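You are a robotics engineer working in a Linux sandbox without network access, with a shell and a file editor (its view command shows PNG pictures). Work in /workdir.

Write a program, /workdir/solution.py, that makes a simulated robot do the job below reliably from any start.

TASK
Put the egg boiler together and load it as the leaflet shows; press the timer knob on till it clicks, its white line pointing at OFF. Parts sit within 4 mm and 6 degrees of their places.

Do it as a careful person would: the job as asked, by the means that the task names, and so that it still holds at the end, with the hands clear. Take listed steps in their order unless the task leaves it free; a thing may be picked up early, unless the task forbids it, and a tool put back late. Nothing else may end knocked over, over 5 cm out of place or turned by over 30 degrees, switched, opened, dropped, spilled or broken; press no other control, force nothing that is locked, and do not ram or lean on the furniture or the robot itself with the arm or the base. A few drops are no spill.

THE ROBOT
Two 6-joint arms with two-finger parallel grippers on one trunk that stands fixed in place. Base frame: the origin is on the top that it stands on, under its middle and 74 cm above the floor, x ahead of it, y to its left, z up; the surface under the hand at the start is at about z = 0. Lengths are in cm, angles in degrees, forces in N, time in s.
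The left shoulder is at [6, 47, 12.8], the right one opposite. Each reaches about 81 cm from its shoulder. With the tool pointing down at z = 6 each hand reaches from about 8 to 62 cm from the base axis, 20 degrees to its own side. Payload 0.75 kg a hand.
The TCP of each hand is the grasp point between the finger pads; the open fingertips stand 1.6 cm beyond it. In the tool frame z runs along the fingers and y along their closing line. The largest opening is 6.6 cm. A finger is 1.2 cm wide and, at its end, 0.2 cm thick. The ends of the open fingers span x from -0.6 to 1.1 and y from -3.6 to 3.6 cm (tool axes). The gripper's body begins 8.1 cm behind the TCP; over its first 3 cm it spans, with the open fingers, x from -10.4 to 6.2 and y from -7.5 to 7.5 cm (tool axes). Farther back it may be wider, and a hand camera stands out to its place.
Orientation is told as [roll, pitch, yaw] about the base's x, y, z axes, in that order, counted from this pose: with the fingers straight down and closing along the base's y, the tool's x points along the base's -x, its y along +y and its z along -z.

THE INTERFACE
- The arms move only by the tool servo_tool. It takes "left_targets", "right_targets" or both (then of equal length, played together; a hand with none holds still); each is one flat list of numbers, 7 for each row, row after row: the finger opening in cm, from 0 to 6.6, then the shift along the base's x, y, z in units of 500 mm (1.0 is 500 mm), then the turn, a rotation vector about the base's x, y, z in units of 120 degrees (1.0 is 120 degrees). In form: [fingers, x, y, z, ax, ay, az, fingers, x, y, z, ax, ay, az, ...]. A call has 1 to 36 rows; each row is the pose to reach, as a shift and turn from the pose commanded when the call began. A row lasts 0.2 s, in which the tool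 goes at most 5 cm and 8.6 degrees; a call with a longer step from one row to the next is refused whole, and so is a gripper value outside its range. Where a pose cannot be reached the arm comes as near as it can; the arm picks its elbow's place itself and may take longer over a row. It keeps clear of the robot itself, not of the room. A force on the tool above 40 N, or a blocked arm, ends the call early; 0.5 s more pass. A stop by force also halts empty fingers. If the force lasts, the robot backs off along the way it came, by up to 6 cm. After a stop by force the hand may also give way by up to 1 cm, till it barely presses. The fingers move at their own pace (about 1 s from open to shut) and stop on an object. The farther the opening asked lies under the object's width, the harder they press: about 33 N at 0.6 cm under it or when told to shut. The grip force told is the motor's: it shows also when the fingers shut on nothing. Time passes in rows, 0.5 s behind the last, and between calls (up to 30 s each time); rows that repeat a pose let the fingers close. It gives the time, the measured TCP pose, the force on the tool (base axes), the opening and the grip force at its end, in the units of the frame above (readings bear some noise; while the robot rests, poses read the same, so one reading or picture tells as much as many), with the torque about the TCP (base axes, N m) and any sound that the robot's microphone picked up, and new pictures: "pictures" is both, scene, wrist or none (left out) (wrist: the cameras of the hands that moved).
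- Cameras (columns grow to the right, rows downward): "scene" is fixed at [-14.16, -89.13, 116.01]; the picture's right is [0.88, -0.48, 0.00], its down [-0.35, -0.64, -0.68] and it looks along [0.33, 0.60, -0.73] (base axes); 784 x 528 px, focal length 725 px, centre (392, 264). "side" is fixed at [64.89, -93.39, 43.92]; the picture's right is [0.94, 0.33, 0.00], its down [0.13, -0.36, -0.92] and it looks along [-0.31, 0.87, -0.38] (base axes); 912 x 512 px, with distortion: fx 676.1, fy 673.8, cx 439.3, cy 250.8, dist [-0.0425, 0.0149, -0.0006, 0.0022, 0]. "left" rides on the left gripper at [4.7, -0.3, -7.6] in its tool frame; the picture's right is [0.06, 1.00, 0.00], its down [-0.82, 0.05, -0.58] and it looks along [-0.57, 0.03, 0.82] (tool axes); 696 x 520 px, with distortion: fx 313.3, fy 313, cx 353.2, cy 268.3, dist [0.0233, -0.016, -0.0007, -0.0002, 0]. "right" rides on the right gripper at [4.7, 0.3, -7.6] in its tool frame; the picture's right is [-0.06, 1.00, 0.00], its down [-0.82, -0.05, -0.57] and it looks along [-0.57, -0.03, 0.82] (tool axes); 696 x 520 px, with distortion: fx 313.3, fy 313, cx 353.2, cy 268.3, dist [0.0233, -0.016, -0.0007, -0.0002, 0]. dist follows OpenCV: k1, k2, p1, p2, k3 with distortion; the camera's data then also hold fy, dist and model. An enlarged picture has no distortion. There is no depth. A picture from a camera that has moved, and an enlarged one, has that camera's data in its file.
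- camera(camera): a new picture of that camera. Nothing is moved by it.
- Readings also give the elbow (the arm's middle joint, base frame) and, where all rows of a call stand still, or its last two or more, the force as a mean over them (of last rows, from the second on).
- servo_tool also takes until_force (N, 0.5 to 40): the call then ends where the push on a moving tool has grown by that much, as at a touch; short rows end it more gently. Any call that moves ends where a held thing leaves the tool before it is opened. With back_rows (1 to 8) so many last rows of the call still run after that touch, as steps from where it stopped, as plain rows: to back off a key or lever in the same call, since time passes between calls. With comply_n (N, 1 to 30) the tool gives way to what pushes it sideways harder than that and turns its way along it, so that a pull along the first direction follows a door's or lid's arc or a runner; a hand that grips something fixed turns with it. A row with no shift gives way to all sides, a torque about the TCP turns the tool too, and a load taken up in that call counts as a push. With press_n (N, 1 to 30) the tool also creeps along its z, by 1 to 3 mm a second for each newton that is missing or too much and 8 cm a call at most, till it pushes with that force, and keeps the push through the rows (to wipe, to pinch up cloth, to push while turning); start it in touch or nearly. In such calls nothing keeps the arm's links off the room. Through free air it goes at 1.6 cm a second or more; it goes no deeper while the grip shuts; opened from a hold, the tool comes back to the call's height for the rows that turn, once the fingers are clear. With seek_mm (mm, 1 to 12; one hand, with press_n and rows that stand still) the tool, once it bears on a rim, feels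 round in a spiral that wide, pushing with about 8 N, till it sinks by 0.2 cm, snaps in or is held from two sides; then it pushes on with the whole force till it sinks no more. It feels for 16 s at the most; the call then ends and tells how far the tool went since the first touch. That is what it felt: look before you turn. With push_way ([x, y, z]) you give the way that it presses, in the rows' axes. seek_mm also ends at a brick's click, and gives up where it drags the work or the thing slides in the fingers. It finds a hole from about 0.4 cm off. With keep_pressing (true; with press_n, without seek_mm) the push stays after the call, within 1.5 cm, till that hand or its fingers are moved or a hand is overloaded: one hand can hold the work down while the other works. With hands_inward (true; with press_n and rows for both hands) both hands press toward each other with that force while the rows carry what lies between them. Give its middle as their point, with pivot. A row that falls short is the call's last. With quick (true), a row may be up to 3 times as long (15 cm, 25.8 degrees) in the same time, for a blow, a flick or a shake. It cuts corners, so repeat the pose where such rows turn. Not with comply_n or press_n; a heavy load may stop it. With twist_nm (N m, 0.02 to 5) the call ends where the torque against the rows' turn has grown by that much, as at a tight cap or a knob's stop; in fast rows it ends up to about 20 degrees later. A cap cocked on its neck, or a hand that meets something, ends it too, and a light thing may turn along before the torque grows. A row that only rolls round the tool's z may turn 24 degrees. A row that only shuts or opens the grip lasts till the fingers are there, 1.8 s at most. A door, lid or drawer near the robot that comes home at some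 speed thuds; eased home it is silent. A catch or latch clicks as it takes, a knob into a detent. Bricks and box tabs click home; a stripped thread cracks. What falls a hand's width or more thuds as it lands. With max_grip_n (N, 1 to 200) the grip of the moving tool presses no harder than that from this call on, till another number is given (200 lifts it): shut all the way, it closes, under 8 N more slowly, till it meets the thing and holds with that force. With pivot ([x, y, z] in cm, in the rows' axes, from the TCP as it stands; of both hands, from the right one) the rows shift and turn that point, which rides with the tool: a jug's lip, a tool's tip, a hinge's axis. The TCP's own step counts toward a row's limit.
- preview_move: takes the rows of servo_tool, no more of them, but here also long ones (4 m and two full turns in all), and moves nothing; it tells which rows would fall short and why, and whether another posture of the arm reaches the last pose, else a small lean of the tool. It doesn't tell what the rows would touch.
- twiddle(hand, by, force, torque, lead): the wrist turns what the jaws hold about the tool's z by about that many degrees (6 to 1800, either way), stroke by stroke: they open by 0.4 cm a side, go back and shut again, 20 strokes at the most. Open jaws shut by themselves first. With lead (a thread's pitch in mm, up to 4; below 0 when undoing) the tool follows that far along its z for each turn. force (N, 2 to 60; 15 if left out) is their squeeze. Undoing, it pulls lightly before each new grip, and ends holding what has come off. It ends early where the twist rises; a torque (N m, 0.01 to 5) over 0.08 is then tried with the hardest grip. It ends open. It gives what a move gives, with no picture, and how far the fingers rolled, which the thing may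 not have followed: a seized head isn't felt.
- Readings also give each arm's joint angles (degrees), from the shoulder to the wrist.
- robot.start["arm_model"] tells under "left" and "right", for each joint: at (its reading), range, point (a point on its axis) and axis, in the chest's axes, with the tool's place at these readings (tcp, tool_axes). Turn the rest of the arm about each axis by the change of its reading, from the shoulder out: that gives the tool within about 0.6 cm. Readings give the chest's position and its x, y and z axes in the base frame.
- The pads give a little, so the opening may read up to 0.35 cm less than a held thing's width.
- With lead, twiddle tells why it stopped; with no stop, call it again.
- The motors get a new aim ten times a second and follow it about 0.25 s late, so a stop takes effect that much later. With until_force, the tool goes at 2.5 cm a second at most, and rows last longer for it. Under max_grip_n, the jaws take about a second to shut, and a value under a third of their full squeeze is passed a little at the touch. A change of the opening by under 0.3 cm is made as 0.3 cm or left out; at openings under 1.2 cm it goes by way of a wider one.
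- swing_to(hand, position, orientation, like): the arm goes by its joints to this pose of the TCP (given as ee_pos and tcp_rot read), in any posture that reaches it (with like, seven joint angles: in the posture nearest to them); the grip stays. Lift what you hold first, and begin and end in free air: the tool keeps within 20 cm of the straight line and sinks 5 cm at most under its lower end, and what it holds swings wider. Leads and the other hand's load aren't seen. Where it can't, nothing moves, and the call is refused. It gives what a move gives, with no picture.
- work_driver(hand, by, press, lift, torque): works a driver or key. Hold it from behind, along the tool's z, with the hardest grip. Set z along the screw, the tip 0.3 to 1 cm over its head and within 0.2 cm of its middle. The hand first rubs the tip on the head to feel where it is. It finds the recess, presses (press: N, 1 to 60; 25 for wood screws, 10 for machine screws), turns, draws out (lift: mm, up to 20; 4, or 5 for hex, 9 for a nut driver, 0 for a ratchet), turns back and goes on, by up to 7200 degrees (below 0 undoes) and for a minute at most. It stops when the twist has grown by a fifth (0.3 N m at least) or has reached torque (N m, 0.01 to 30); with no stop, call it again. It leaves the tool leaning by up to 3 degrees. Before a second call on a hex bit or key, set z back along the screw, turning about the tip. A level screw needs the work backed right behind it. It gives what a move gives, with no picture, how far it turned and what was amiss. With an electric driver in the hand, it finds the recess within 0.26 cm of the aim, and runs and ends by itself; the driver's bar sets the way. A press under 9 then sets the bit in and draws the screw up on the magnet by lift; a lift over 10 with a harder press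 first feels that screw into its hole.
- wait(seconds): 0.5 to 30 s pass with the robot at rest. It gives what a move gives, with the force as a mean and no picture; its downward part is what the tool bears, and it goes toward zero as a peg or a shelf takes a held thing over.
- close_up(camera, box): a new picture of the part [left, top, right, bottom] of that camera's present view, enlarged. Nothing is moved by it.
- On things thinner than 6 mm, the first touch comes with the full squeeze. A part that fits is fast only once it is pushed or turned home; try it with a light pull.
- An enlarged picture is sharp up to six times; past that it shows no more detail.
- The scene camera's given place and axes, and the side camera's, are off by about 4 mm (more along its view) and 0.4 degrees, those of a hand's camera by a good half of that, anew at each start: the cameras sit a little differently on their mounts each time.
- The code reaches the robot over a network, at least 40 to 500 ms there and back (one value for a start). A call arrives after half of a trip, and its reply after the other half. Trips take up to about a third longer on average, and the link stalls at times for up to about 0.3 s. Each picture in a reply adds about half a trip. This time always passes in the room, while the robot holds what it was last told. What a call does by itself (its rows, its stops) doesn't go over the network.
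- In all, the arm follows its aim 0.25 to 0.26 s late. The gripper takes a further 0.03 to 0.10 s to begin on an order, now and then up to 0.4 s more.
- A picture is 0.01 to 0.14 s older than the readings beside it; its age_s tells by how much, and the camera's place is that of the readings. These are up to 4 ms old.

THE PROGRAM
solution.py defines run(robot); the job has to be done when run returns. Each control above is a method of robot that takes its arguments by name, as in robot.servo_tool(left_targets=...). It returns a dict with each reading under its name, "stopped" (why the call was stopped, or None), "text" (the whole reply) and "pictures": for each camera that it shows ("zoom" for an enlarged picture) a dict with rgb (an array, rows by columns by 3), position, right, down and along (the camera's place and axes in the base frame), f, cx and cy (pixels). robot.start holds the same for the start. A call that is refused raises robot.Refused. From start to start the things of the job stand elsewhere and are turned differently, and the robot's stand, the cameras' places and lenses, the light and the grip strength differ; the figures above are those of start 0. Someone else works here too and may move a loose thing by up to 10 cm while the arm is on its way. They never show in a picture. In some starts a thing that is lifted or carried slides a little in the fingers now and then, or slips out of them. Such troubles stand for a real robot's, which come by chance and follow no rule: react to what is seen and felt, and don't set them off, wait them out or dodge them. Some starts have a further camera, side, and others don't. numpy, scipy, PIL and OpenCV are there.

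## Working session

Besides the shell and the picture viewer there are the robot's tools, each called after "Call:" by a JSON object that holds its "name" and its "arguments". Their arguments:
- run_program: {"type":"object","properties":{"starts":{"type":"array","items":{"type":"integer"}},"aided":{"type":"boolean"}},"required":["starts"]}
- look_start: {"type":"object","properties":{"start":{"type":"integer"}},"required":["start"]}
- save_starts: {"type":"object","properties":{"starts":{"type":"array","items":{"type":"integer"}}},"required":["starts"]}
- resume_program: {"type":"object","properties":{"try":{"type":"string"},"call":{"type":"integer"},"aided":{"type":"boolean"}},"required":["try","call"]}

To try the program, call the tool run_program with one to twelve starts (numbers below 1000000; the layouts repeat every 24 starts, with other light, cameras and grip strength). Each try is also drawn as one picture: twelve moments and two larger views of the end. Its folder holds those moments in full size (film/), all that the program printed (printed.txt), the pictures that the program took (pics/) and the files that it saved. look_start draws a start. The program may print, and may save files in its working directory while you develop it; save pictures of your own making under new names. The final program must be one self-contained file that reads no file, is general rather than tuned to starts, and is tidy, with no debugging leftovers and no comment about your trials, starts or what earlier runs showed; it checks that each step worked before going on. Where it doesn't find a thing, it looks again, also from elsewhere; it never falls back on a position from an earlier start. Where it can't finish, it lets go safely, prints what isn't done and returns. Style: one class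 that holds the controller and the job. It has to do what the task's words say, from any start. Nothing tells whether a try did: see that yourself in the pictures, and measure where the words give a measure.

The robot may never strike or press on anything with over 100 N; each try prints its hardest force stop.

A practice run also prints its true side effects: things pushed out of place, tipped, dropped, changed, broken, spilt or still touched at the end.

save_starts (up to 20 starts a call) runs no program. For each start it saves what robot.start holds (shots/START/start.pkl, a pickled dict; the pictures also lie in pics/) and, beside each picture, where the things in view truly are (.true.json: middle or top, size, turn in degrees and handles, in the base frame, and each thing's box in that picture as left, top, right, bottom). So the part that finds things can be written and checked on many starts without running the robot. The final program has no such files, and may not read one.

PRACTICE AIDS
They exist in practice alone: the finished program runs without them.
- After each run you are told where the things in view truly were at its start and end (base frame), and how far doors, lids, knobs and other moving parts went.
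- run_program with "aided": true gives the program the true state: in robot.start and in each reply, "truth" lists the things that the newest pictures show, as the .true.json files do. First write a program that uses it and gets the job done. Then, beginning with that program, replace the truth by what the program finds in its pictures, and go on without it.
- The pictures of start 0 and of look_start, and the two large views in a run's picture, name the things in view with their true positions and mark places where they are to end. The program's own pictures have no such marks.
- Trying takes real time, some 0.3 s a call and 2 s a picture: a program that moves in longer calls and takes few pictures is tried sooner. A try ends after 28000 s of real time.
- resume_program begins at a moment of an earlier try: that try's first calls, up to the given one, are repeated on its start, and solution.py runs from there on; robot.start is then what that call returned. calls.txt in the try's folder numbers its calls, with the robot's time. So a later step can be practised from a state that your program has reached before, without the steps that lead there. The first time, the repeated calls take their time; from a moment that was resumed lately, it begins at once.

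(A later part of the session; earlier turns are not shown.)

```bash
cd /workdir; ls; wc -l core.py dev.py; sed -n 1,420p core.py
```

```text
__pycache__
a.py
core.py
core_v1.py
core_v2.py
core_v3.py
core_v4.py
dev.py
dg.py
e2.py
e3.py
ed.py
eggfit.py
eggs.pkl
err.pkl
exp1.py
fr.py
fr2.py
m1.py
m2.py
m3.py
m4.py
m5.py
m6.py
m7.py
mont.py
ov.py
p_.py
pics
rep.py
replay.py
res2.py
resid.py
runs
shots
solution.py
start0
summ.py
t1.py
t2.py
t3.py
t4.py
t5.py
truth.py
v0.py
v1.py
view
x1.py
 1266 core.py
  127 dev.py
 1393 total
"""Assemble and load the egg boiler as its leaflet shows.

Every part has a model of its shape. Its outline is fitted to the cameras' pictures in one Kalman
filter that also learns the arms' joint offsets and the cameras' mounts. Grasps are chosen by reach
and clearance, and each part is looked at again once it has been let go.
Lengths are in cm and angles in radians unless they are written with DEG.
"""
import heapq
from collections import namedtuple
from functools import lru_cache, partial

import cv2
import numpy as np
from scipy.spatial import ConvexHull
from scipy.spatial.transform import Rotation

DEG = np.pi / 180
HANDS = ("left", "right")


# ---------------------------------------------------------------- rigid motions (4 x 4, stackable)

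def rigid(shift=(0, 0, 0), turn=(0, 0, 0)):
    shift, turn = np.broadcast_arrays(np.asarray(shift, float), np.asarray(turn, float))
    T = np.zeros(shift.shape[:-1] + (4, 4))
    T[..., :3, :3] = Rotation.from_rotvec(turn.reshape(-1, 3).copy()).as_matrix().reshape(T[..., :3, :3].shape)
    T[..., :3, 3], T[..., 3, 3] = shift, 1
    return T


def about(axis, angle):
    return rigid(turn=np.multiply.outer(angle, np.eye(3)[axis]))


def along(axis, length):
    return rigid(np.multiply.outer(length, np.eye(3)[axis]))


def turn_of(T):
    return Rotation.from_matrix(T[..., :3, :3].reshape(-1, 3, 3)).as_rotvec().reshape(T.shape[:-2] + (3,))


def moved(T, points):
    return points @ T[..., :3, :3].swapaxes(-1, -2) + T[..., None, :3, 3]


def lean_of(T):
    return np.arctan2(norm(T[..., :2, 2]), T[..., 2, 2])


def adjoint(T):
    """Turns a twist (turn, shift) in the frame T into one in T's parent."""
    R = T[:3, :3]
    return np.block([[R, 0 * R], [np.cross(T[:3, 3], R.T).T, R]])


def norm(vectors):
    return np.linalg.norm(vectors, axis=-1)


def unit(vectors):
    return vectors / (norm(vectors)[..., None] + 1e-12)


inv = np.linalg.inv


# ---------------------------------------------------------------- shapes

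# Weights on the log of (red, green, blue, the least of them, the most) that rise where a picture
# passes onto a thing of that colour.
COLOURS = {"red": (1, -1, 0, 0, 0), "yellow": (.5, .5, -1, 0, 0), "white": (.3, -.6, .3, 1, -.55),
           "black": (-.4, -.35, -.25, 0, 0), "steel": (-.1, -.5, 1, 0, 0), "haze": (0, 0, 1, 0, 0)}
WEIGHTS = np.array(list(COLOURS.values()))
CELL = 0.025


def channels(rgb):
    return np.log(np.dstack([rgb, rgb.min(-1), rgb.max(-1)]) + 12)


def band(r0, r1, z0, z1):
    return [(r0, z0), (r1, z0), (r1, z1), (r0, z1)]


def solid(profile, colour=None, at=(0, 0), half=(0, 0), kind="opaque", lowest=-9, key=False):
    """An (r, z) profile swept round a point, or round a rectangle with the half sides `half`.

    It holds a distance table and samples of its edges with the normals of the faces that meet there.
    kind is opaque, clear, hole (cuts the solids before it) or mark (an outline without a body).
    Edges under `lowest` are left out. A key solid is one that shows how its part is turned.
    """
    profile, at, half = np.array(profile, float), np.array(at, float), np.array(half, float)
    count = 96 if profile[:, 0].max() > 3 else 48
    angle = np.arange(count + 1) * 2 * np.pi / count
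    facet = np.c_[np.cos(angle), np.sin(angle)]
    out = unit(facet[1:] + facet[:-1])
    core = at + np.sign(out) * half
    rim, rim_out = core, out
    if half.any():
        for side in facet[:-1:count // 4].round():
            across = np.array([-side[1], side[0]])
            offsets = np.linspace(-1, 1, 30)[:, None] * across * half
            rim, rim_out = np.r_[rim, at + side * half + offsets], np.r_[rim_out, side + 0 * offsets]
    step = np.roll(profile, -1, 0) - profile
    normal = unit(np.c_[step[:, 1], -step[:, 0]])

    def swept(rz, directions, origin=0):
        return np.c_[origin + rz[0] * directions, np.full(len(directions), rz[1])]

    edges = []
    for i, corner in enumerate(profile):
        if corner[0] > 0 and (kind != "hole" or corner[0] == profile[:, 0].min()):
            edges.append((swept(corner, rim_out, rim), swept(normal[i - 1], rim_out), swept(normal[i], rim_out)))
        if normal[i, 0] > 0.05 and kind != "hole":
            pieces = int(norm(step[i]) / 0.25) + 1
            edges += [(swept(corner + (k + 0.5) / pieces * step[i], out, core), swept(normal[i], facet[:-1]),
                       swept(normal[i], facet[1:])) for k in range(pieces)]
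    edges = np.concatenate(edges, axis=1)
    low = np.array([-3, profile[:, 1].min() - 3])
    filled = np.zeros(((profile.max(0) + 3 - low) / CELL).astype(int)[::-1], np.uint8)
    for mirror in (1, -1):
        cv2.fillPoly(filled, [((profile * (mirror, 1) - low) / CELL).round().astype(np.int32)], 1)
    table = CELL * (cv2.distanceTransform(1 - filled, cv2.DIST_L2, 0) - cv2.distanceTransform(filled, cv2.DIST_L2, 0))
    colour = list(COLOURS).index(colour) if colour else -1
    return {"colour": colour, "kind": kind, "key": key, "at": at, "half": half, "low": low, "table": table,
            "bore": profile[:, 0].min(), "edges": edges[:, edges[0, :, 2] > lowest]}


def distance(body, points):
    """From points to a solid, negative inside; a hole has its bore for an inside. True up to 3 cm."""
    r = norm(np.maximum(np.abs(points[..., :2] - body["at"]) - body["half"], 0))
    if body["kind"] == "hole":
        return r - body["bore"]
    rows, columns = body["table"].shape
    return body["table"][np.clip((points[..., 2] - body["low"][1]) / CELL + 0.5, 0, rows - 1).astype(int),
                         np.minimum((r - body["low"][0]) / CELL + 0.5, columns - 1).astype(int)]


def shape(solids, circles, turns=1, **more):
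    """A part: its solids, the (radius, height, colour, sign) circles by which it is first spotted,
    and how many of its turns about z look alike (0: all of them)."""
    points = np.concatenate([s["edges"][0] for s in solids])
    hull = points[ConvexHull(points).vertices]
    hull = hull[np.unique((hull / 0.8).round(), axis=0, return_index=True)[1]]
    middle = (points.min(0) + points.max(0)) / 2
    return {"solids": solids, "circles": circles, "turns": turns, "hull": hull, "middle": middle,
            "radius": norm(points - middle).max(), **more}


def holes(places, bore, colour):
    return [solid(band(bore, bore + 1, 0, .4), colour, place, kind="hole", key=True) for place in places]


def post(top, colour=None):
    return solid([(0, .4), (.5, .4), (.5, top - 1.3), (.8, top - 1.3), (.8, top), (0, top)], colour)


EGG_HOLES = [(3.1, 3.1), (3.1, -3.1), (-3.1, -3.1), (-3.1, 3.1)]
CUP_HOLES = [(0, 4.1), (0, -4.1)]
EGG = [(2.15 * np.sin(a) * (1 + .11 * np.cos(a)), -2.85 * np.cos(a)) for a in np.linspace(0, np.pi, 33)]
# Directions spread evenly over the sphere, among which an egg's axis is sought.
AXES = np.array([(np.sqrt(1 - z * z) * np.cos(2.39996 * i), np.sqrt(1 - z * z) * np.sin(2.39996 * i), z)
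                 for i, z in enumerate(np.linspace(-1, 1, 4000))])

# Origins lie under the middle of each part, an egg's at its middle. The base's x points at OFF.
SHAPES = {
    "base": shape([
        solid([(6.67, 6.2), (8.35, 6.2), (8.35, 7), (7.65, 7), (7.65, 7.8), (7.45, 7.8), (7.45, 7), (6.67, 7)], "black"),
        solid(band(4.78, 5.25, 4, 4.37), "black"),
        solid([(0, 0), (8.28, 0), (8.28, 6.1), (6.9, 6.1), (6.9, 3.95), (0, 3.95)]),
        solid(band(0, 1.8, 0, 3.1), "black", (9.5, 0), (2.15, 1.65), lowest=.2, key=True)],
        [(8.35, 6.6, "black", 1), (6.67, 6.4, "black", -1), (4.78, 3.4, "black", -1)]),
    "knob": shape([solid(band(0, 1.4, 0, 1.8), "red", lowest=.3),
                   solid(band(0, .02, 1.8, 1.82), "white", (.66, 0), (.68, .11), "mark", key=True)],
                  [(1.4, 1.1, "red", 1)]),
    "dish": shape([solid(band(0, 4.6, 1.56, 1.6), "steel", kind="mark"),
                   solid([(0, 0), (4.6, 0), (4.6, 1.5), (4.5, 1.5), (4.5, .1), (0, .1)])], [(4.6, 1.6, "steel", 1)], 0),
    "egg rack": shape([solid(band(0, 7.27, 0, .4), "red"), *holes(EGG_HOLES, 1.74, "red"), post(5.2, "red")],
                      [(7.2, .3, "red", 1)], 4),
    "egg": shape([solid(EGG, "white")], [(2.3, 2.4, "white", 1)], 0),
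    "ring": shape([solid([(7.9, 0), (8.15, 0), (8.15, 6), (7.65, 6), (7.65, 6.8), (7.45, 6.8), (7.45, 6), (6.7, 6),
                          (6.7, 5.7), (7.9, 5.7)], "haze", kind="clear")],
                  [(6.7, 5.8, "haze", -1), (8.15, 5.8, "haze", 1)], 0),
    "cup rack": shape([solid(band(0, 7.24, 0, .4), "white"), *holes(CUP_HOLES, 2.34, "white"), post(4.6)],
                      [(7.2, .3, "white", 1)], 2),
    "cup": shape([solid(band(0, 2.8, 1.3, 2.8), "yellow"),
                  solid([(0, 0), (1.5, 0), (2.1, .6), (2.1, 1.3), (0, 1.3)], "yellow", lowest=9e-1)],
                 [(2.8, 2.1, "yellow", 1)], 0),
    "lid": shape([solid([(0, 0), (8.15, 0), (8.15, 2.6), (7, 4.6), (3.8, 6.1), (0, 6.12)], "haze", kind="clear"),
                  solid([(0, 6.12), (.9, 6.12), (.9, 7.15), (1.5, 7.15), (1.5, 8.32), (0, 8.4)], "black")],
                 [(1.5, 7.7, "black", 1), (8.15, 1.5, "haze", 1)], 0),
}
PARTS = ["base", "knob", "dish", "egg rack", "egg 1", "egg 2", "egg 3", "egg 4", "ring", "cup rack",
         "cup 1", "cup 2", "lid"]
BOARD = 0.8
SWELL = 0.5


Setback = RuntimeError


def kind_of(name):
    return name.rstrip(" 1234")


def other_of(hand):
    return HANDS[hand == "left"]


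# The gripper in its tool frame, as convex blocks; the fingers' y counts from their pads.
FINGER = [[(x, y, 1.6) for x in (-.08, .9) for y in (0, .17)]
          + [(-2, .5, -3), (2.4, .5, -3), (-1.9, 2.8, -3), (1.9, 2.8, -3)],
          [(x, y, z) for x, z in ((-2, -3), (2.3, -2.6), (3.1, -3.3), (3.1, -4.6), (-2.6, -4.3), (-2, -7.5), (2, -7.5))
           for y in (.5, 2.9)]]
BODY = [[(x, y, z) for x in xs for y in (-wide, wide) for z in zs] for xs, wide, zs in (
    ((-2.3, 2.3), 7.5, (-7.2, -10.2)), ((2.3, 6.2), 1.2, (-6.6, -8.9)), ((-10.8, -3), 2.8, (-9.2, -14)),
    ((-3.5, 3.2), 3.2, (-10, -22)))]


def gripper_blocks(opening):
    return [(np.array(block) + (0, opening / 2, 0)) * (1, side, 1) for block in FINGER for side in (1, -1)] + [
        np.array(block, float) for block in BODY]


@lru_cache
def gripper_cloud(opening):
    """Points on the gripper's edges; the two fingertips come first."""
    lines = [np.linspace(block[a], block[b], int(norm(block[a] - block[b]) / (.5 if i < 2 else 1.3)) + 2)
             for i, block in enumerate(gripper_blocks(opening))
             for a, b in {tuple(sorted(face[[k, k - 1]])) for face in ConvexHull(block).simplices for k in range(3)}]
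    return np.unique(np.concatenate(lines).round(1), axis=0)


# How each kind is gripped: at (r, z), with the fingertips `reach` beyond that; the width there, the
# openings to come and to go with, the squeeze (N), the most that the tool may lean (degrees), and
# the heights over its seat from which the part comes down and at which it enters.
Grip = namedtuple("Grip", "r z reach width come go force lean above enters")
GRIPS = {
    "knob": Grip(0, 1.2, .5, 2.8, 5, 4, 200, 45, 3, 1.3),
    "dish": Grip(4.55, 1.35, .35, .1, 2.5, .6, 200, 20, 5, .9),
    "egg rack": Grip(0, 4.55, .5, 1.6, 6.6, 4, 200, 45, 3.5, 1.3),
    "egg": Grip(0, -.3, .8, 4.3, 6.5, 5.4, 10, 55, 4, .9),
    "ring": Grip(7.42, 5.85, .8, 1.45, 4, 2.8, 200, 35, 7, 1.3),
    "cup rack": Grip(0, 3.95, .5, 1.6, 6.6, 4, 200, 50, 3.5, 1.3),
    "cup": Grip(0, 2.15, .4, 5.6, 6.6, 6.6, 12, 45, 3.5, 1.4),
    "lid": Grip(0, 7.75, .5, 3, 6.6, 5, 200, 55, 6, 1.3),
}

# What each kind rests on in the end, and where.
SEATS = {"knob": ("base", [(10.87, 0, 3.05)]), "dish": ("base", [(0, 0, 4)]), "egg rack": ("base", [(0, 0, 7)]),
         "egg": ("egg rack", [(*hole, 2.2) for hole in EGG_HOLES]), "ring": ("base", [(0, 0, 7)]),
         "cup rack": ("ring", [(0, 0, 6)]), "cup": ("cup rack", [(*hole, -.9) for hole in CUP_HOLES]),
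         "lid": ("ring", [(0, 0, 6)])}


class EggBoilerJob:
    """The controller of both arms and the job that they do."""

    def __init__(self, robot):
        self.robot = robot
        model = robot.start["arm_model"]
        self.shoulder = {h: np.add(model[h]["point"][1], robot.start["chest position"]) for h in HANDS}
        joints = np.array([model["left"]["point"][j] for j in (1, 3, 5)] + [model["left"]["tcp"]])
        self.links = norm(np.diff(joints, axis=0))
        self.limits = DEG * np.array([(-170, 170), (-90, 78), (20, 163), (-168, 168), (16, 121), (-168, 168)])
        self.play = DEG * np.array([.3, .7, .4, .15, .12, .35])
        self.slack = {h: np.zeros(6) for h in HANDS}
        self.opening = {h: 6.6 for h in HANDS}
        self.begun, self.done, self.gaps, self.surveys, self.tried = set(), set(), {}, 0, []
        self.clicked, self.hand, self.source = False, "left", None
        self.reading = robot.start
        self.joints = {h: self.read_joints(h) for h in HANDS}
        self.lens = {name: robot.start["pictures"][name] for name in HANDS + ("scene",)}

        # The filter: six errors (turn, shift) for each frame, and for each arm's joint offsets.
        frames = list(HANDS) + [c + " camera" for c in self.lens] + PARTS
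        self.slot = {n: slice(6 * i, 6 * i + 6) for i, n in enumerate(frames + [h + " joints" for h in HANDS])}
        self.cov = np.eye(6 * len(self.slot))
        self.offset = {h: np.zeros(6) for h in HANDS}
        self.parent, self.local, self.votes = {}, {}, {}
        for hand in HANDS:
            self.put(hand, rigid(), None, .2 * DEG, .1)
            self.cov[self.slot[hand + " joints"], self.slot[hand + " joints"]] = np.diag(
                (DEG * np.array([2, 1, 1.2, 3.5, 2, 3.5])) ** 2)
        for name, lens in self.lens.items():
            T = rigid(lens["position"])
            T[:3, :3] = np.transpose([lens["right"], lens["down"], lens["along"]])
            self.put(name + " camera", rigid(T[:3, 3], turn_of(T)), name if name in HANDS else None, .4 * DEG, .4)

    # ------------------------------------------------------------ kinematics

    def chain(self, hand, q):
        """The frames of the six joints and of the tool, for angles (heading, upper arm's lean, elbow,
        forearm's roll, wrist's bend, tool's roll)."""
        upper, fore, tool = self.links
        frames = [rigid(self.shoulder[hand])]
        for i, (axis, length) in enumerate(((2, 0), (1, upper), (1, 0), (2, fore), (1, 0), (2, tool))):
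            frames.append(frames[-1] @ about(axis, q[..., i]) @ along(2, length))
        return frames

    def angles(self, hand, T, least=0):
        """Joint angles for tool poses, with the wrist bent forward and the elbow up and bent by `least` or more."""
        upper, fore, tool = self.links
        wrist = T[..., :3, 3] - tool * T[..., :3, 2] - self.shoulder[hand]
        span = norm(wrist)
        heading = np.arctan2(wrist[..., 1], wrist[..., 0])
        elbow = np.arccos(np.clip((span ** 2 - upper ** 2 - fore ** 2) / (2 * upper * fore), -1, np.cos(least)))
        lean = np.arccos(wrist[..., 2] / span) - np.arctan2(fore * np.sin(elbow), upper + fore * np.cos(elbow))
        R = inv(about(2, heading) @ about(1, lean + elbow)) @ T
        return np.stack([heading, lean, elbow, np.arctan2(R[..., 1, 2], R[..., 0, 2]),
                         np.arccos(np.clip(R[..., 2, 2], -1, 1)), np.arctan2(R[..., 2, 1], -R[..., 2, 0])], -1)

    def read_joints(self, hand):
        turn = Rotation.from_euler("xyz", self.reading[hand + "_tcp_rot"], degrees=True).as_rotvec()
        return self.angles(hand, rigid(self.reading[hand + "_ee_pos"], turn) @ about(1, np.pi))

    def solve(self, hand, T):
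        """The joint readings at which the tool truly stands at T. The elbow never straightens, or it might flip."""
        return self.angles(hand, T @ inv(self.local[hand]), 14 * DEG) - self.offset[hand]

    def strain(self, hand, T):
        """How awkward poses are for the arm; infinite where it cannot take them."""
        q = self.solve(hand, T)
        room = np.minimum(q - self.limits[:, 0], self.limits[:, 1] - q)
        cost = (np.maximum(1 - room / (DEG * np.array([20, 10, 22, 20, 15, 20])), 0) ** 2).sum(-1)
        return np.where((room > 0).all(-1), cost + .05 * (q[..., [3, 5]] ** 2).sum(-1), np.inf)

    # ------------------------------------------------------------ the filter

    def pose(self, name):
        if name in HANDS:
            return self.chain(name, self.joints[name] + self.offset[name])[-1] @ self.local[name]
        return self.pose(self.parent[name]) @ self.local[name] if self.parent[name] else self.local[name]

    def twists(self, name):
        """How each of the filter's errors moves that frame."""
        S = self.twists(self.parent[name]) if self.parent[name] else np.zeros((6, len(self.cov)))
        S[:, self.slot[name]] = adjoint(self.pose(name))
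        if name in HANDS:
            frames = self.chain(name, self.joints[name] + self.offset[name])
            S[:, self.slot[name + " joints"]] = np.transpose(
                [adjoint(T)[:, axis] for T, axis in zip(frames, (2, 1, 1, 2, 1, 2))])
        return S

    def put(self, name, T, parent, turn, shift, pivot=(0, 0, 0)):
        """Set a frame anew, unsure by `turn` about `pivot` and by `shift`, in its own axes."""
        self.parent[name], self.local[name] = parent, inv(self.pose(parent)) @ T if parent else T
        self.cov[self.slot[name]] = self.cov[:, self.slot[name]] = 0
        self.loosen(name, turn, shift, pivot)

    def loosen(self, name, turn, shift, pivot=(0, 0, 0)):
        spread = adjoint(rigid(pivot)) * np.r_[np.broadcast_to(turn, 3), np.broadcast_to(shift, 3)]
        self.cov[self.slot[name], self.slot[name]] += spread @ spread.T

    def nudge(self, change):
        for name, T in self.local.items():
            self.local[name] = T @ rigid(change[self.slot[name]][3:], change[self.slot[name]][:3])
        for hand in HANDS:
            self.offset[hand] = self.offset[hand] + change[self.slot[hand + " joints"]]

    def snapshot(self):
        return tuple(part.copy() for part in (self.parent, self.local, self.offset, self.votes, self.cov))

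    def restore(self, state):
        self.parent, self.local, self.offset, self.votes, self.cov = (part.copy() for part in state)

    def known(self):
        """The parts whose poses are known, with those of all that they rest on."""
        names = []
        for name in PARTS:
            if name in self.local and self.parent[name] in (None, *HANDS, *names):
                names.append(name)
        return names

    def forget(self, name):
        self.local.pop(name, None)
        self.votes.pop(name, None)

    def middle(self, name):
        return moved(self.pose(name), SHAPES[kind_of(name)]["middle"][None])[0]

    # ------------------------------------------------------------ seeing

    def project(self, view, points):
        """Pixels and depths of points in the base frame."""
        seen = moved(inv(self.pose(view["frame"])), points)
        depth = np.maximum(seen[..., 2], .1)
        return seen[..., :2] / depth[..., None] * view["f"] + (view["cx"] - .5, view["cy"] - .5), depth

    def picture(self, camera, points=None, margin=1.5):
        """A picture enlarged round these points, or of the whole view; None if they lie outside it."""
        size = np.array(self.lens[camera]["rgb"].shape[1::-1])
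        low, high = np.zeros(2), size
        if points is not None:
            pixels, depth = self.project({**self.lens[camera], "frame": camera + " camera"}, points)
            pad = margin * self.lens[camera]["f"] / depth.mean()
            low, high = np.maximum(pixels.min(0) - pad, 0), np.minimum(pixels.max(0) + pad, size)
            if (high - low < pad).any():
                return None
            half = size / 2 * max(((high - low) / size).max(), 1 / 5)
            centre = np.clip((low + high) / 2, half, size - half)
            low, high = centre - half, centre + half
        shot = self.robot.close_up(camera=camera, box=[int(round(c)) for c in (*low, *high)])["pictures"]["zoom"]
        return {"frame": camera + " camera", "f": shot["f"], "cx": shot["cx"], "cy": shot["cy"], "size": size,
                "image": cv2.GaussianBlur(shot["rgb"].astype(np.float32), (0, 0), 1)}

    @staticmethod
    def sample(image, pixels):
        pixels = pixels.astype(np.float32)
        return cv2.remap(image, pixels[..., 0], pixels[..., 1], cv2.INTER_LINEAR, borderMode=cv2.BORDER_REPLICATE)

    def in_view(self, view, points):
        """Which points lie in the picture and behind neither gripper."""
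        pixels, depth = self.project(view, points)
        free = (pixels > 4).all(-1) & (pixels < view["size"] - 5).all(-1) & (depth > 1)
        for hand in HANDS:
            to_tool = inv(self.pose(hand))
            eye, ends = (to_tool @ self.pose(view["frame"]))[:3, 3], moved(to_tool, points[free])
            blocks = gripper_blocks(self.reading[hand + "_gripper_width"])
```

```bash
cd /workdir; sed -n 420,850p core.py
```

```text
            blocks = gripper_blocks(self.reading[hand + "_gripper_width"])
            hidden = np.zeros(len(ends), bool)
            for block in blocks[:4] if view["frame"].startswith(hand) else blocks:
                planes = ConvexHull(block).equations
                gap, rate = .15 - planes[:, 3] - planes[:, :3] @ eye, (ends - eye) @ planes[:, :3].T + 1e-9
                hidden |= (np.where(rate < 0, gap / rate, 0).max(1, initial=0)
                           < np.where(rate > 0, gap / rate, 1).min(1, initial=1))
            free[free] = ~hidden
        return free

    def outline(self, view, name, T, spacing=5, others=True):
        """The part's outline as it would show at T: its points, their normals and (key flag, colour, 0)."""
        eye = (inv(T) @ self.pose(view["frame"]))[:3, 3]
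        found = []
        for body in SHAPES[kind_of(name)]["solids"]:
            if body["colour"] >= 0:
                points, one, two = body["edges"]
                a, b = ((eye - points) * one).sum(1), ((eye - points) * two).sum(1)
                keep = np.nonzero(a * b < 0)[0]
                cells = self.project(view, moved(T, points[keep]))[0] // spacing
                keep = keep[np.unique(cells @ (1e5, 1), return_index=True)[1]]
                normals = unit(np.abs(b[keep, None]) * one[keep] + np.abs(a[keep, None]) * two[keep])
                found.append(np.stack([points[keep], normals, 0 * normals + (body["key"], body["colour"], 0)]))
        edge = np.concatenate(found, axis=1)
        edge = edge[:, self.in_view(view, moved(T, edge[0]))]
        # Drop what a solid hides, a clear one from close by, and what has its own colour for a background.
        start = moved(T, edge[0] + .1 * edge[1])
        ray = unit(self.pose(view["frame"])[:3, 3] - start)
        keep = np.ones(len(start), bool)
        for other in [name] + [n for n in self.known() if others and n != name]:
            model, to_part = SHAPES[kind_of(other)], inv(T if other == name else self.pose(other))
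            origin, way = moved(to_part, start), ray @ to_part[:3, :3].T
            nearest = ((model["middle"] - origin) * way).sum(1)
            near = np.nonzero(keep & (norm(origin + nearest[:, None] * way - model["middle"]) < model["radius"]))[0]
            steps = nearest[near, None] + np.arange(model["radius"], -model["radius"], -.03 * spacing)
            trace = origin[near, None] + steps[..., None] * way[near, None]
            hit = np.zeros(steps.shape, int)
            for body in model["solids"]:
                if body["kind"] != "mark":
                    inside = distance(body, trace) < 0
                    if body["kind"] == "clear" and other != name:
                        inside &= (steps > 0) & (steps < 1.5)
                    hit = np.where(inside, (1 + (edge[2, near, 1:2] == body["colour"])) * (body["kind"] != "hole"), hit)
            first = np.arange(len(near)), (hit > 0).argmax(1)
            keep[near] = (hit[first] == 0) | (hit[first] == 1) & (steps[first] < .3)
        return edge[:, keep]

    def trace(self, view, T, edge):
        """An outline in the picture: pixels, outward directions, and how a twist moves it outward."""
        points, camera = moved(T, edge[0]), self.pose(view["frame"])
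        pixels, depth = self.project(view, points)
        out = unit(edge[1] @ T[:3, :3].T @ camera[:3, :2])
        slope = np.c_[out * view["f"], -(out * (pixels - (view["cx"], view["cy"]))).sum(1)] / depth[:, None]
        slope = slope @ camera[:3, :3].T
        return pixels, out, np.c_[np.cross(points, slope), slope]

    def best_shift(self, view, pixels, out, edge, window):
        """The shift of an outline within the window that best parts its colours, and its score."""
        step = max(1.5, window / 12)
        grid = np.mgrid[-window:window + .1:step, -window:window + .1:step].reshape(2, -1, 1).transpose(1, 2, 0)
        inner, outer = (channels(self.sample(view["image"], pixels + grid + side * (step + 1) * out)) for side in (-1, 1))
        score = np.clip(((inner - outer) * WEIGHTS[edge[2, :, 1].astype(int)]).sum(2), -.1, .25).mean(1) / .25
        best = (score - .03 * norm(grid[:, 0]) / window).argmax()
        return grid[best, 0], score[best]

    def edges(self, view, pixels, out, edge, reach):
        """The likeliest edge across each outline point, and its strength from 0 to 1."""
        steps = np.arange(-reach - 2, reach + 2.1, .5)
        line = pixels[:, None] + steps[:, None] * out[:, None]
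        rgb = sum(self.sample(view["image"], line + side * out[:, None, ::-1] * (1, -1)) for side in (-2, 0, 2)) / 3
        feature = (channels(rgb) * WEIGHTS[edge[2, :, 1:2].astype(int)]).sum(2)
        drop, change, steps = (feature[:, :-4] - feature[:, 4:]) / 2, norm(rgb[:, :-4] - rgb[:, 4:]), steps[2:-2]
        before, here, after = change[:, :-2], change[:, 1:-1], change[:, 2:]
        drop = np.where((here > before) & (here >= after), np.maximum(drop[:, 1:-1] - .006, 0), 0)
        best = (drop / (drop + .08) * np.exp(-(steps[1:-1] / reach) ** 2)).argmax(1)
        at = np.arange(len(pixels)), best
        fine = np.clip((before[at] - after[at]) / np.minimum(before[at] - 2 * here[at] + after[at], -1e-6), -1, 1)
        return pixels + (steps[best + 1] + fine / 4)[:, None] * out, drop[at] / (drop[at] + .015)

    def fit(self, view, name, keys=True, fixed=None):
        """Update the filter from the part's outline, with or without its key solids, or from a fixed one.
        Gives the share of it that the picture bears out, or None if too little of it is in view."""
        def outline():
            whole = self.outline(view, name, self.pose(name)) if fixed is None else fixed
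            return whole[:, whole[2, :, 0] <= keys]

        edge, change = outline(), np.zeros(len(self.cov))
        if edge.shape[1] < 12:
            return None
        prior = inv(self.cov)
        S = self.twists(name) - self.twists(view["frame"])
        pixels, out, slope = self.trace(view, self.pose(name), edge)
        doubt = np.sqrt(np.einsum("ij,jk,ik->i", slope, S @ self.cov @ S.T, slope)).max()
        scale = view["f"] / self.project(view, moved(self.pose(name), edge[0]))[1].mean()
        shift, _ = self.best_shift(view, pixels, out, edge, min(3 * doubt + 3, 3 * scale))
        noise, swell = np.hypot(.5, .02 * scale), 0
        for turn, reach in enumerate(np.geomspace(np.clip(doubt, 4, max(4, .8 * scale)), 2 + noise, 6)):
            if turn in (2, 4):
                edge = outline()
                if edge.shape[1] < 12:
                    return 0
            pixels, out, _ = self.trace(view, self.pose(name), edge)
            target, strength = self.edges(view, pixels + shift * (turn == 0), out, edge, reach)
            S = self.twists(name) - self.twists(view["frame"])
            miss = ((pixels + shift * (turn == 0) - target) * out).sum(1) - swell
            for _ in range(3):
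                weight = strength / (1 + (miss / max(noise, reach / 3)) ** 2) ** 2 * min(1, 40 / len(miss)) / noise ** 2
                pixels, _, slope = self.trace(view, self.pose(name), edge)
                miss = ((pixels - target) * out).sum(1)
                # Blur swells or shrinks a whole outline by part of a pixel; that is estimated along.
                share = weight / (weight.sum() + 1 / SWELL ** 2)
                weighed = (slope - share @ slope).T * weight
                information = prior + S.T @ (weighed @ slope) @ S
                step = np.linalg.solve(information, -prior @ change - S.T @ (weighed @ miss))
                self.nudge(step)
                change += step
                miss += slope @ (S @ step)
                swell = share @ miss
                miss -= swell
        self.cov = inv(information)
        self.cov = (self.cov + self.cov.T) / 2
        borne, key = strength / (1 + (miss / (2 * noise)) ** 4), edge[2, :, 0] > 0
        if name in self.votes:
            self.vote(view, name, target, out, weight)
        support = min(borne.mean(), borne[key].mean() + .15) if key.sum() > 8 else borne.mean()
        return support - max(change @ prior @ change - 25, 0) / 100

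    def vote(self, view, name, pixels, out, weight):
        """Add up how badly each axis explains an egg's outline. One view leaves two axes open, which
        mirror each other; the sum over several views tells them apart."""
        rays = (pixels - (view["cx"] - .5, view["cy"] - .5)) / view["f"]
        normals = unit(np.c_[out, -(out * rays).sum(1)]) @ self.pose(view["frame"])[:3, :3].T
        cosines = np.linspace(-1, 1, 101)
        extent = (np.c_[np.sqrt(1 - cosines ** 2), cosines] @ np.transpose(EGG)).max(1)
        gaps = np.interp(AXES @ normals.T, cosines, extent)
        gaps -= gaps @ (np.linalg.pinv(normals * np.sqrt(weight)[:, None]) * np.sqrt(weight)).T @ normals.T
        pixel = norm(self.middle(name) - self.pose(view["frame"])[:3, 3]) / view["f"]
        cost = np.log(1 + gaps ** 2 / (.02 ** 2 + pixel ** 2 / 4)) @ weight * 20 / (weight.sum() + 1e-9)
        self.votes[name] = self.votes[name] + cost

    def favoured(self, name):
        """Poses of an egg where it is, with its axes in the order of the votes."""
        x, y, z = AXES[np.argsort(self.votes[name])[:150]].T
        return rigid(self.pose(name)[:3, 3]) @ about(2, np.arctan2(y, x)) @ about(1, np.arccos(z))

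    def point(self, name, T):
        self.put(name, T, self.parent[name], (.08, .08, .01), .7)

    def match(self, view, name, keys=True):
        """Fit the part. An egg is then turned to the axis that its views favour, if that is another."""
        support, votes = self.fit(view, name, keys), self.votes.get(name)
        if support and name in self.votes and votes[AXES @ self.pose(name)[:3, 2] > .98].min() > votes.min() + 1:
            self.point(name, self.favoured(name)[0])
            support, self.votes[name] = self.fit(view, name), votes
        return support

    def unsettle(self, name, shift):
        """Allow for a part's having moved by about `shift`. What stands on the table or has been seen
        to sit right keeps its height, and but for an egg it stays flat."""
        model, egg = SHAPES[kind_of(name)], kind_of(name) == "egg"
        free = self.parent[name] in HANDS or (not self.parent[name] if egg else name in self.begun - self.done)
        self.loosen(name, np.array([free or egg, free or egg, model["turns"] > 0]) * shift / model["radius"],
                    np.array([1, 1, free or .1 * egg]) * shift, model["middle"])

    def track(self, view, name):
        """Fit a known part: True if it is there or close by, False if not, None if the view cannot tell."""
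        before = self.snapshot()
        for shift in (0, .7):
            if shift and name in self.votes:
                self.point(name, self.likeliest(view, name, self.favoured(name)[:150:4], .6)[0])
            self.unsettle(name, shift)
            support = self.match(view, name)
            if support and support > self.enough(name) + .25 * shift - .07:
                return True
            self.restore(before)
            if support is None:
                return None
        return False

    @staticmethod
    def enough(name):
        return {"ring": .3, "lid": .3, "base": .4, "egg": .5}.get(kind_of(name), .5)

    def hull(self, *names):
        return np.concatenate([moved(self.pose(name), SHAPES[kind_of(name)]["hull"]) for name in names])

    def look(self, camera, *names):
        """Take a close picture of these parts and track them; tells of the last one."""
        view = self.picture(camera, self.hull(*names))
        return view and [self.track(view, name) for name in names][-1]

    def discover(self, view, name):
        """Search a whole picture for the part, and make sure of it in a close one."""
        before = self.snapshot()
        if not self.find(view, name):
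            return False
        turned = self.pose(name) @ about(2, np.arange(0, 360, 45) * DEG)
        close = self.picture(view["frame"].split()[0], moved(turned, SHAPES[kind_of(name)]["hull"]).reshape(-1, 3))
        spot = np.r_[self.pose(name)[:2, 3], self.level(name) if self.parent[name] else 0]
        self.restore(before)
        return self.find(close, name, [spot])

    def level(self, name):
        """How much higher the part rests on the boiler than on the table; 0 before its turn has come."""
        return self.places(name)[0][2] - self.lies(name)[0, 2, 3] if name in self.begun else 0

    def spots(self, view, name, level):
        """Free places at this level at which the picture shows the part's circles, the best first."""
        cell = .25
        ground = np.stack(np.meshgrid(np.arange(6, 68, cell), np.arange(-62, 62, cell), [level], indexing="ij"), -1)[:, :, 0]
        score, circles = 0, SHAPES[kind_of(name)]["circles"]
        for radius, height, colour, sign in circles:
            points = ground + (0, 0, height + BOARD)
            feature = channels(self.sample(view["image"], self.project(view, points)[0])) @ COLOURS[colour]
            slope = np.array(np.gradient(cv2.GaussianBlur(feature, (0, 0), 1.2)))
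            free = cv2.resize(self.in_view(view, points[::4, ::4].reshape(-1, 3)).astype(float).reshape(
                points[::4, ::4].shape[:2]), feature.shape[::-1]) > .9
            slope *= free / (np.hypot(*slope) + .02)
            cells = int(radius / cell) + 5
            offsets = np.mgrid[-cells:cells + 1, -cells:cells + 1] * cell
            span = np.hypot(*offsets) + 1e-9
            ring = np.exp(-((span - radius) / .35) ** 2)
            kernels = -sign * offsets / span * ring / ring.sum() / len(circles)
            score = score + sum(cv2.filter2D(s, -1, k, borderType=cv2.BORDER_CONSTANT) for s, k in zip(slope, kernels))
        peaks = (score == cv2.dilate(score, np.ones((11, 11)))) & (score > .15)
        if level:
            peaks &= norm(ground[..., :2] - self.places(name)[0][:2]) < 11
        for other in self.known():
            if self.parent[other] not in HANDS and (kind_of(other) == kind_of(name) or not level):
                peaks &= norm(ground[..., :2] - self.middle(other)[:2]) > .55 * SHAPES[kind_of(other)]["radius"] + 1
        return list(ground[peaks][np.argsort(-score[peaks])][:4])

    def lies(self, name):
        """The ways in which a loose part may rest, as poses over a point of the table."""
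        if kind_of(name) == "egg":
            lying = along(2, 2.3) @ about(2, np.arange(0, 360, 20) * DEG) @ about(1, 90 * DEG)
            return np.concatenate([along(2, [3, 4.2]), lying])
        return along(2, [0 if name == "base" else .7])

    def put_loose(self, name, T, level=0):
        """Enter a part that rests at about T, on the table or, higher up, on the boiler."""
        support = SEATS[kind_of(name)][0] if level else None
        if kind_of(name) == "egg":
            self.put(name, T, support, (.2, .2, .01), 1)
            self.votes[name] = (3. * (np.abs(AXES[:, 2] - .65) < .3) + 5 * (AXES[:, 2] < -.35)) * (not level)
        else:
            tilt, height = {"base": (.1, .03), "ring": (4, .4), "lid": (4, .4)}.get(
                name, (6, .6) if name in self.begun else (.5, .4))
            self.put(name, T, support, (tilt * DEG, tilt * DEG, .15 if SHAPES[kind_of(name)]["turns"] else .01),
                     (2, 2, height))

    def likeliest(self, view, name, poses, slip):
        """These poses of the part, ordered by how well the picture shows it, or else its key solids,
        within `slip` cm of them."""
        scores, keyed = np.zeros(len(poses)), SHAPES[kind_of(name)]["turns"]
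        for i, T in enumerate(poses):
            edge = self.outline(view, name, T, 8, others=False)
            edge = edge[:, edge[2, :, 0] > 0] if keyed else edge
            if edge.shape[1] > 2:
                scale = view["f"] / self.project(view, T[None, :3, 3])[1][0]
                pixels, out, _ = self.trace(view, T, edge)
                scores[i] = self.best_shift(view, pixels, out, edge, max(slip * scale, 1.5))[1]
                scores[i] = (scores[i] - .3) * len(pixels) if keyed else scores[i]
        return poses[np.argsort(-scores)]

    def find(self, view, name, spots=None):
        """Search a picture for a part whose place is not known. All over the picture its round body is
        sought; at given spots its turn is found too."""
        self.forget(name)
        before, best = self.snapshot(), (self.enough(name) + (.1 if kind_of(name) == "egg" else .05), None)
        turns, closely = SHAPES[kind_of(name)]["turns"], spots is not None
        if not closely:
            spots = [spot for level in {0, self.level(name)} for spot in self.spots(view, name, level)]
        for spot in spots:
            for T in self.likeliest(view, name, rigid(spot) @ self.lies(name), .6)[:2]:
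                self.put_loose(name, T, spot[2])
                support = self.match(view, name, keys=False)
                if turns and closely and support:
                    T = self.likeliest(view, name, self.pose(name) @ about(2, np.arange(0, 360 / turns, 3) * DEG), .1)[0]
                    self.restore(before)
                    self.put_loose(name, T, spot[2])
                    support = self.fit(view, name)
                if support and support > best[0] and self.shown(view, name, closely) > .7:
                    best = support, self.snapshot()
                self.restore(before)
        if best[1]:
            self.restore(best[1])
        return bool(best[1])

    def shown(self, view, name, keys=True):
        """The share of the part's solids, of the key ones or of the others, that lies in the picture's free area."""
        groups = [[body["edges"][0, ::5] for body in SHAPES[kind_of(name)]["solids"] if body["key"] == key]
                  for key in {False, keys}]
        return min(self.in_view(view, moved(self.pose(name), np.concatenate(group))).mean() for group in groups if group)

    def find_fingers(self, hand):
        """Learn from the open fingertips how the camera sits on its hand."""
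        eye, pieces = self.local[hand + " camera"][:3, 3], []
        for side in (1, -1):
            corners = np.array([(1.15, .74, .6), (.9, .17, 1.6), (.9, 0, 1.6), (-.08, 0, 1.6), (-.5, .115, .6)])
            corners = (corners + (0, self.reading[hand + "_gripper_width"] / 2, 0)) * (1, side, 1)
            for a, b in zip(corners[[0, 2, 3]], corners[[1, 3, 4]]):
                points = a + np.linspace(.15, .85, 10)[:, None] * (b - a)
                normals = unit(np.cross(b - a, points - eye))
                normals *= np.sign(normals @ (a - corners.mean(0)))[:, None]
                pieces.append([points, normals, 0 * points + (0, list(COLOURS).index("black"), 0)])
        edge = np.concatenate(pieces, axis=1)
        view, before = self.picture(hand, moved(self.pose(hand), edge[0]), .8), self.snapshot()
        if self.fit(view, hand, fixed=edge) < .6:
            self.restore(before)
            return False
        return True

    # ------------------------------------------------------------ moving

    def note(self, reply):
        """Take in a reply's readings. What the arm's model misses fades as the arm moves on."""
        self.reading = reply
        self.clicked |= any(sound in str(reply.get("heard")) for sound in ("snap", "click"))
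        for hand in HANDS:
            q = self.read_joints(hand)
            travel = norm(q - self.joints[hand])
            self.joints[hand] = q
            if travel > .3 * DEG:
                kept = .9 * np.exp(-travel / (60 * DEG))
                self.local[hand] = rigid(kept * self.local[hand][:3, 3], kept * turn_of(self.local[hand]))
                self.cov[self.slot[hand]] *= kept
                self.cov[:, self.slot[hand]] *= kept
                self.loosen(hand, .2 * DEG * np.sqrt(1 - kept ** 2), .1 * np.sqrt(1 - kept ** 2))

    def follow(self, hand, path, rest=1, **options):
        """Drive through joint readings, one a row. Each joint's aim leads it by its play, which makes
        up for friction. Tells whether the arm got through without being stopped."""
        last, slack, aims = self.joints[hand], self.slack[hand], []
        origin = last + slack
        for q in path:
            going = np.abs(q - last) > .04 * DEG
            slack, last = np.where(going, np.sign(q - last) * self.play, slack), np.where(going, q, last)
            aims.append(last + slack)
        poses = self.chain(hand, np.array([origin] + aims + aims[-1:] * rest))[-1]
        while len(poses) > 1:
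            turns = turn_of(poses[1:37] @ inv(poses[0]))
            count = int(np.cumprod(norm(turns) < 150 * DEG).sum())
            rows = np.c_[np.full(count, self.opening[hand]), (poses[1:count + 1, :3, 3] - poses[0, :3, 3]) / 50,
                         turns[:count] / (120 * DEG)]
            self.note(self.robot.servo_tool(**{hand + "_targets": rows.ravel().tolist()}, **options))
            poses = poses[count:]
            if self.reading["stopped"] or norm((self.chain(hand, self.joints[hand])[-1] - poses[0])[:3, 3]) > 4:
                self.slack[hand] = np.zeros(6)
                return False
        self.slack[hand] = np.clip(aims[-1] - self.joints[hand], -self.play, self.play)
        return True

    def paced(self, hand, waypoints, pace):
        """Rows along a line of joint waypoints, at most `pace` cm apart and eased at both ends."""
        line = np.concatenate([np.linspace(a, b, 12, endpoint=False) for a, b in zip(waypoints, waypoints[1:])]
                              + [waypoints[-1:]])
        poses = self.chain(hand, line)[-1]
        length = np.r_[0, np.cumsum(np.maximum.reduce([
            norm(np.diff(poses[:, :3, 3], axis=0)) / pace, norm(turn_of(poses[1:] @ inv(poses[:-1]))) / (7 * DEG),
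            np.abs(np.diff(line, axis=0)).max(1) / (9 * DEG)]) + 1e-9)]
        count = int(length[-1]) + (3 if length[-1] > 1 else 1)
        speed = np.minimum(1, np.minimum(np.arange(1, count + 1), np.arange(count, 0, -1)) / 3 + .1)
        marks = np.cumsum(speed) / speed.sum() * length[-1]
        return np.transpose([np.interp(marks, length, column) for column in line.T])

    def straight(self, hand, start, end):
        """Joint waypoints along a straight line of the tool."""
        share = np.linspace(0, 1, 7)[:, None]
        poses = rigid(turn=share * turn_of(end @ inv(start))) @ start
        poses[:, :3, 3] = start[:3, 3] + share * (end - start)[:3, 3]
        return self.solve(hand, poses)

    def viewpoint(self, hand, target, span, slant=0., swing=0.):
        """The tool pose that shows the target from `span` away in the part of the picture that the
        fingers leave free, as near as may be to this slant from upright and swing from the arm's heading."""
        heading = np.arctan2(*(target - self.shoulder[hand])[1::-1])
        slants, swings = (a.ravel() for a in np.meshgrid(np.arange(0, 76, 5) * DEG, np.arange(-90, 91, 15) * DEG))
        poses = (rigid(target) @ about(2, heading + swings) @ about(1, np.pi - slants) @ along(2, -span)
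                 @ about(1, 15 * DEG) @ rigid(-self.local[hand + " camera"][:3, 3]))
        cost = self.strain(hand, poses) + 3 * np.abs(slants - slant) + np.abs(swings - swing)
        return poses[cost.argmin()]

    def clearance(self, points, ignore=()):
        """The distance from points to the nearest thing that stands on the table, up to 3 cm."""
        x, y, z = np.moveaxis(points, -1, 0)
        gap = np.minimum(3, np.maximum(.8 * (55.5 + .72 * z - x), np.abs(y) - 30))  # the leaflet's room
        gap = np.minimum(gap, np.hypot(x, y) - 7)  # the trunk
        for shoulder in self.shoulder.values():
            span = norm(points[..., :2] - shoulder[:2])
            gap = np.minimum(gap, np.minimum(span - 4.5, np.maximum(span - 6.6, z - 8.2)))
        for name in self.known():
            model = SHAPES[kind_of(name)]
            if name not in ignore and self.parent[name] not in HANDS:
                near = norm(points - self.middle(name)) < model["radius"] + 3
                if near.any():
                    local, own = moved(inv(self.pose(name)), points[near]), 3
                    for body in model["solids"]:
                        if body["kind"] != "mark":
                            own = (np.maximum(own, -distance(body, local)) if body["kind"] == "hole"
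                                   else np.minimum(own, distance(body, local)))
                    gap[near] = np.minimum(gap[near], own)
        return gap

    def room(self, poses, opening, ignore=()):
        """The gripper's clearance at these tool poses. Only its fingertips may come near the boards."""
        cloud = gripper_cloud(opening)
        points = moved(poses, cloud)
        floor = np.interp(cloud[:, 2], (-3, 0), (2.4, BOARD - .5))
        return np.minimum(self.clearance(points, ignore), points[..., 2] - floor).min(-1)

    def held(self, hand):
        return next((name for name in self.known() if self.parent[name] == hand), None)

    def raised(self, hand, poses, lifts):
        """Joint readings for these poses when lifted, drawn in as far as the arm's reach needs."""
        poses = along(2, lifts) @ poses
        wrist = moved(poses, np.array([[0, 0, -self.links[2]]]))[:, 0] - self.shoulder[hand]
        return np.clip(self.solve(hand, rigid(-wrist * np.maximum(1 - 58 / norm(wrist), 0)[:, None]) @ poses),
                       *self.limits.T)

    def travel(self, hand, T, pace=4):
        """Go to a pose by the joints, rising on the way as far as is needed to clear everything, also
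        what may have been moved unseen."""
        ends, load, best = np.array([self.pose(hand), T]), self.held(hand), (-np.inf, None)
        other = moved(self.pose(other_of(hand)), np.array([(0, 0, -4), (-2, 0, -11), (0, 0, -20)]))
        for lifts in sorted(((a, b) for a in (0, 3, 7, 12, 20) for b in (0, 3, 7, 12, 20)), key=sum):
            waypoints = np.array([self.joints[hand], *self.raised(hand, ends, lifts)[np.array(lifts) > 0], self.solve(hand, T)])
            line = np.r_[waypoints[:1], self.paced(hand, waypoints, 1.5)]
            poses = self.chain(hand, line + self.offset[hand])[-1] @ self.local[hand]
            points, gaps = moved(poses, gripper_cloud(self.opening[hand])), self.room(poses, self.opening[hand])
```

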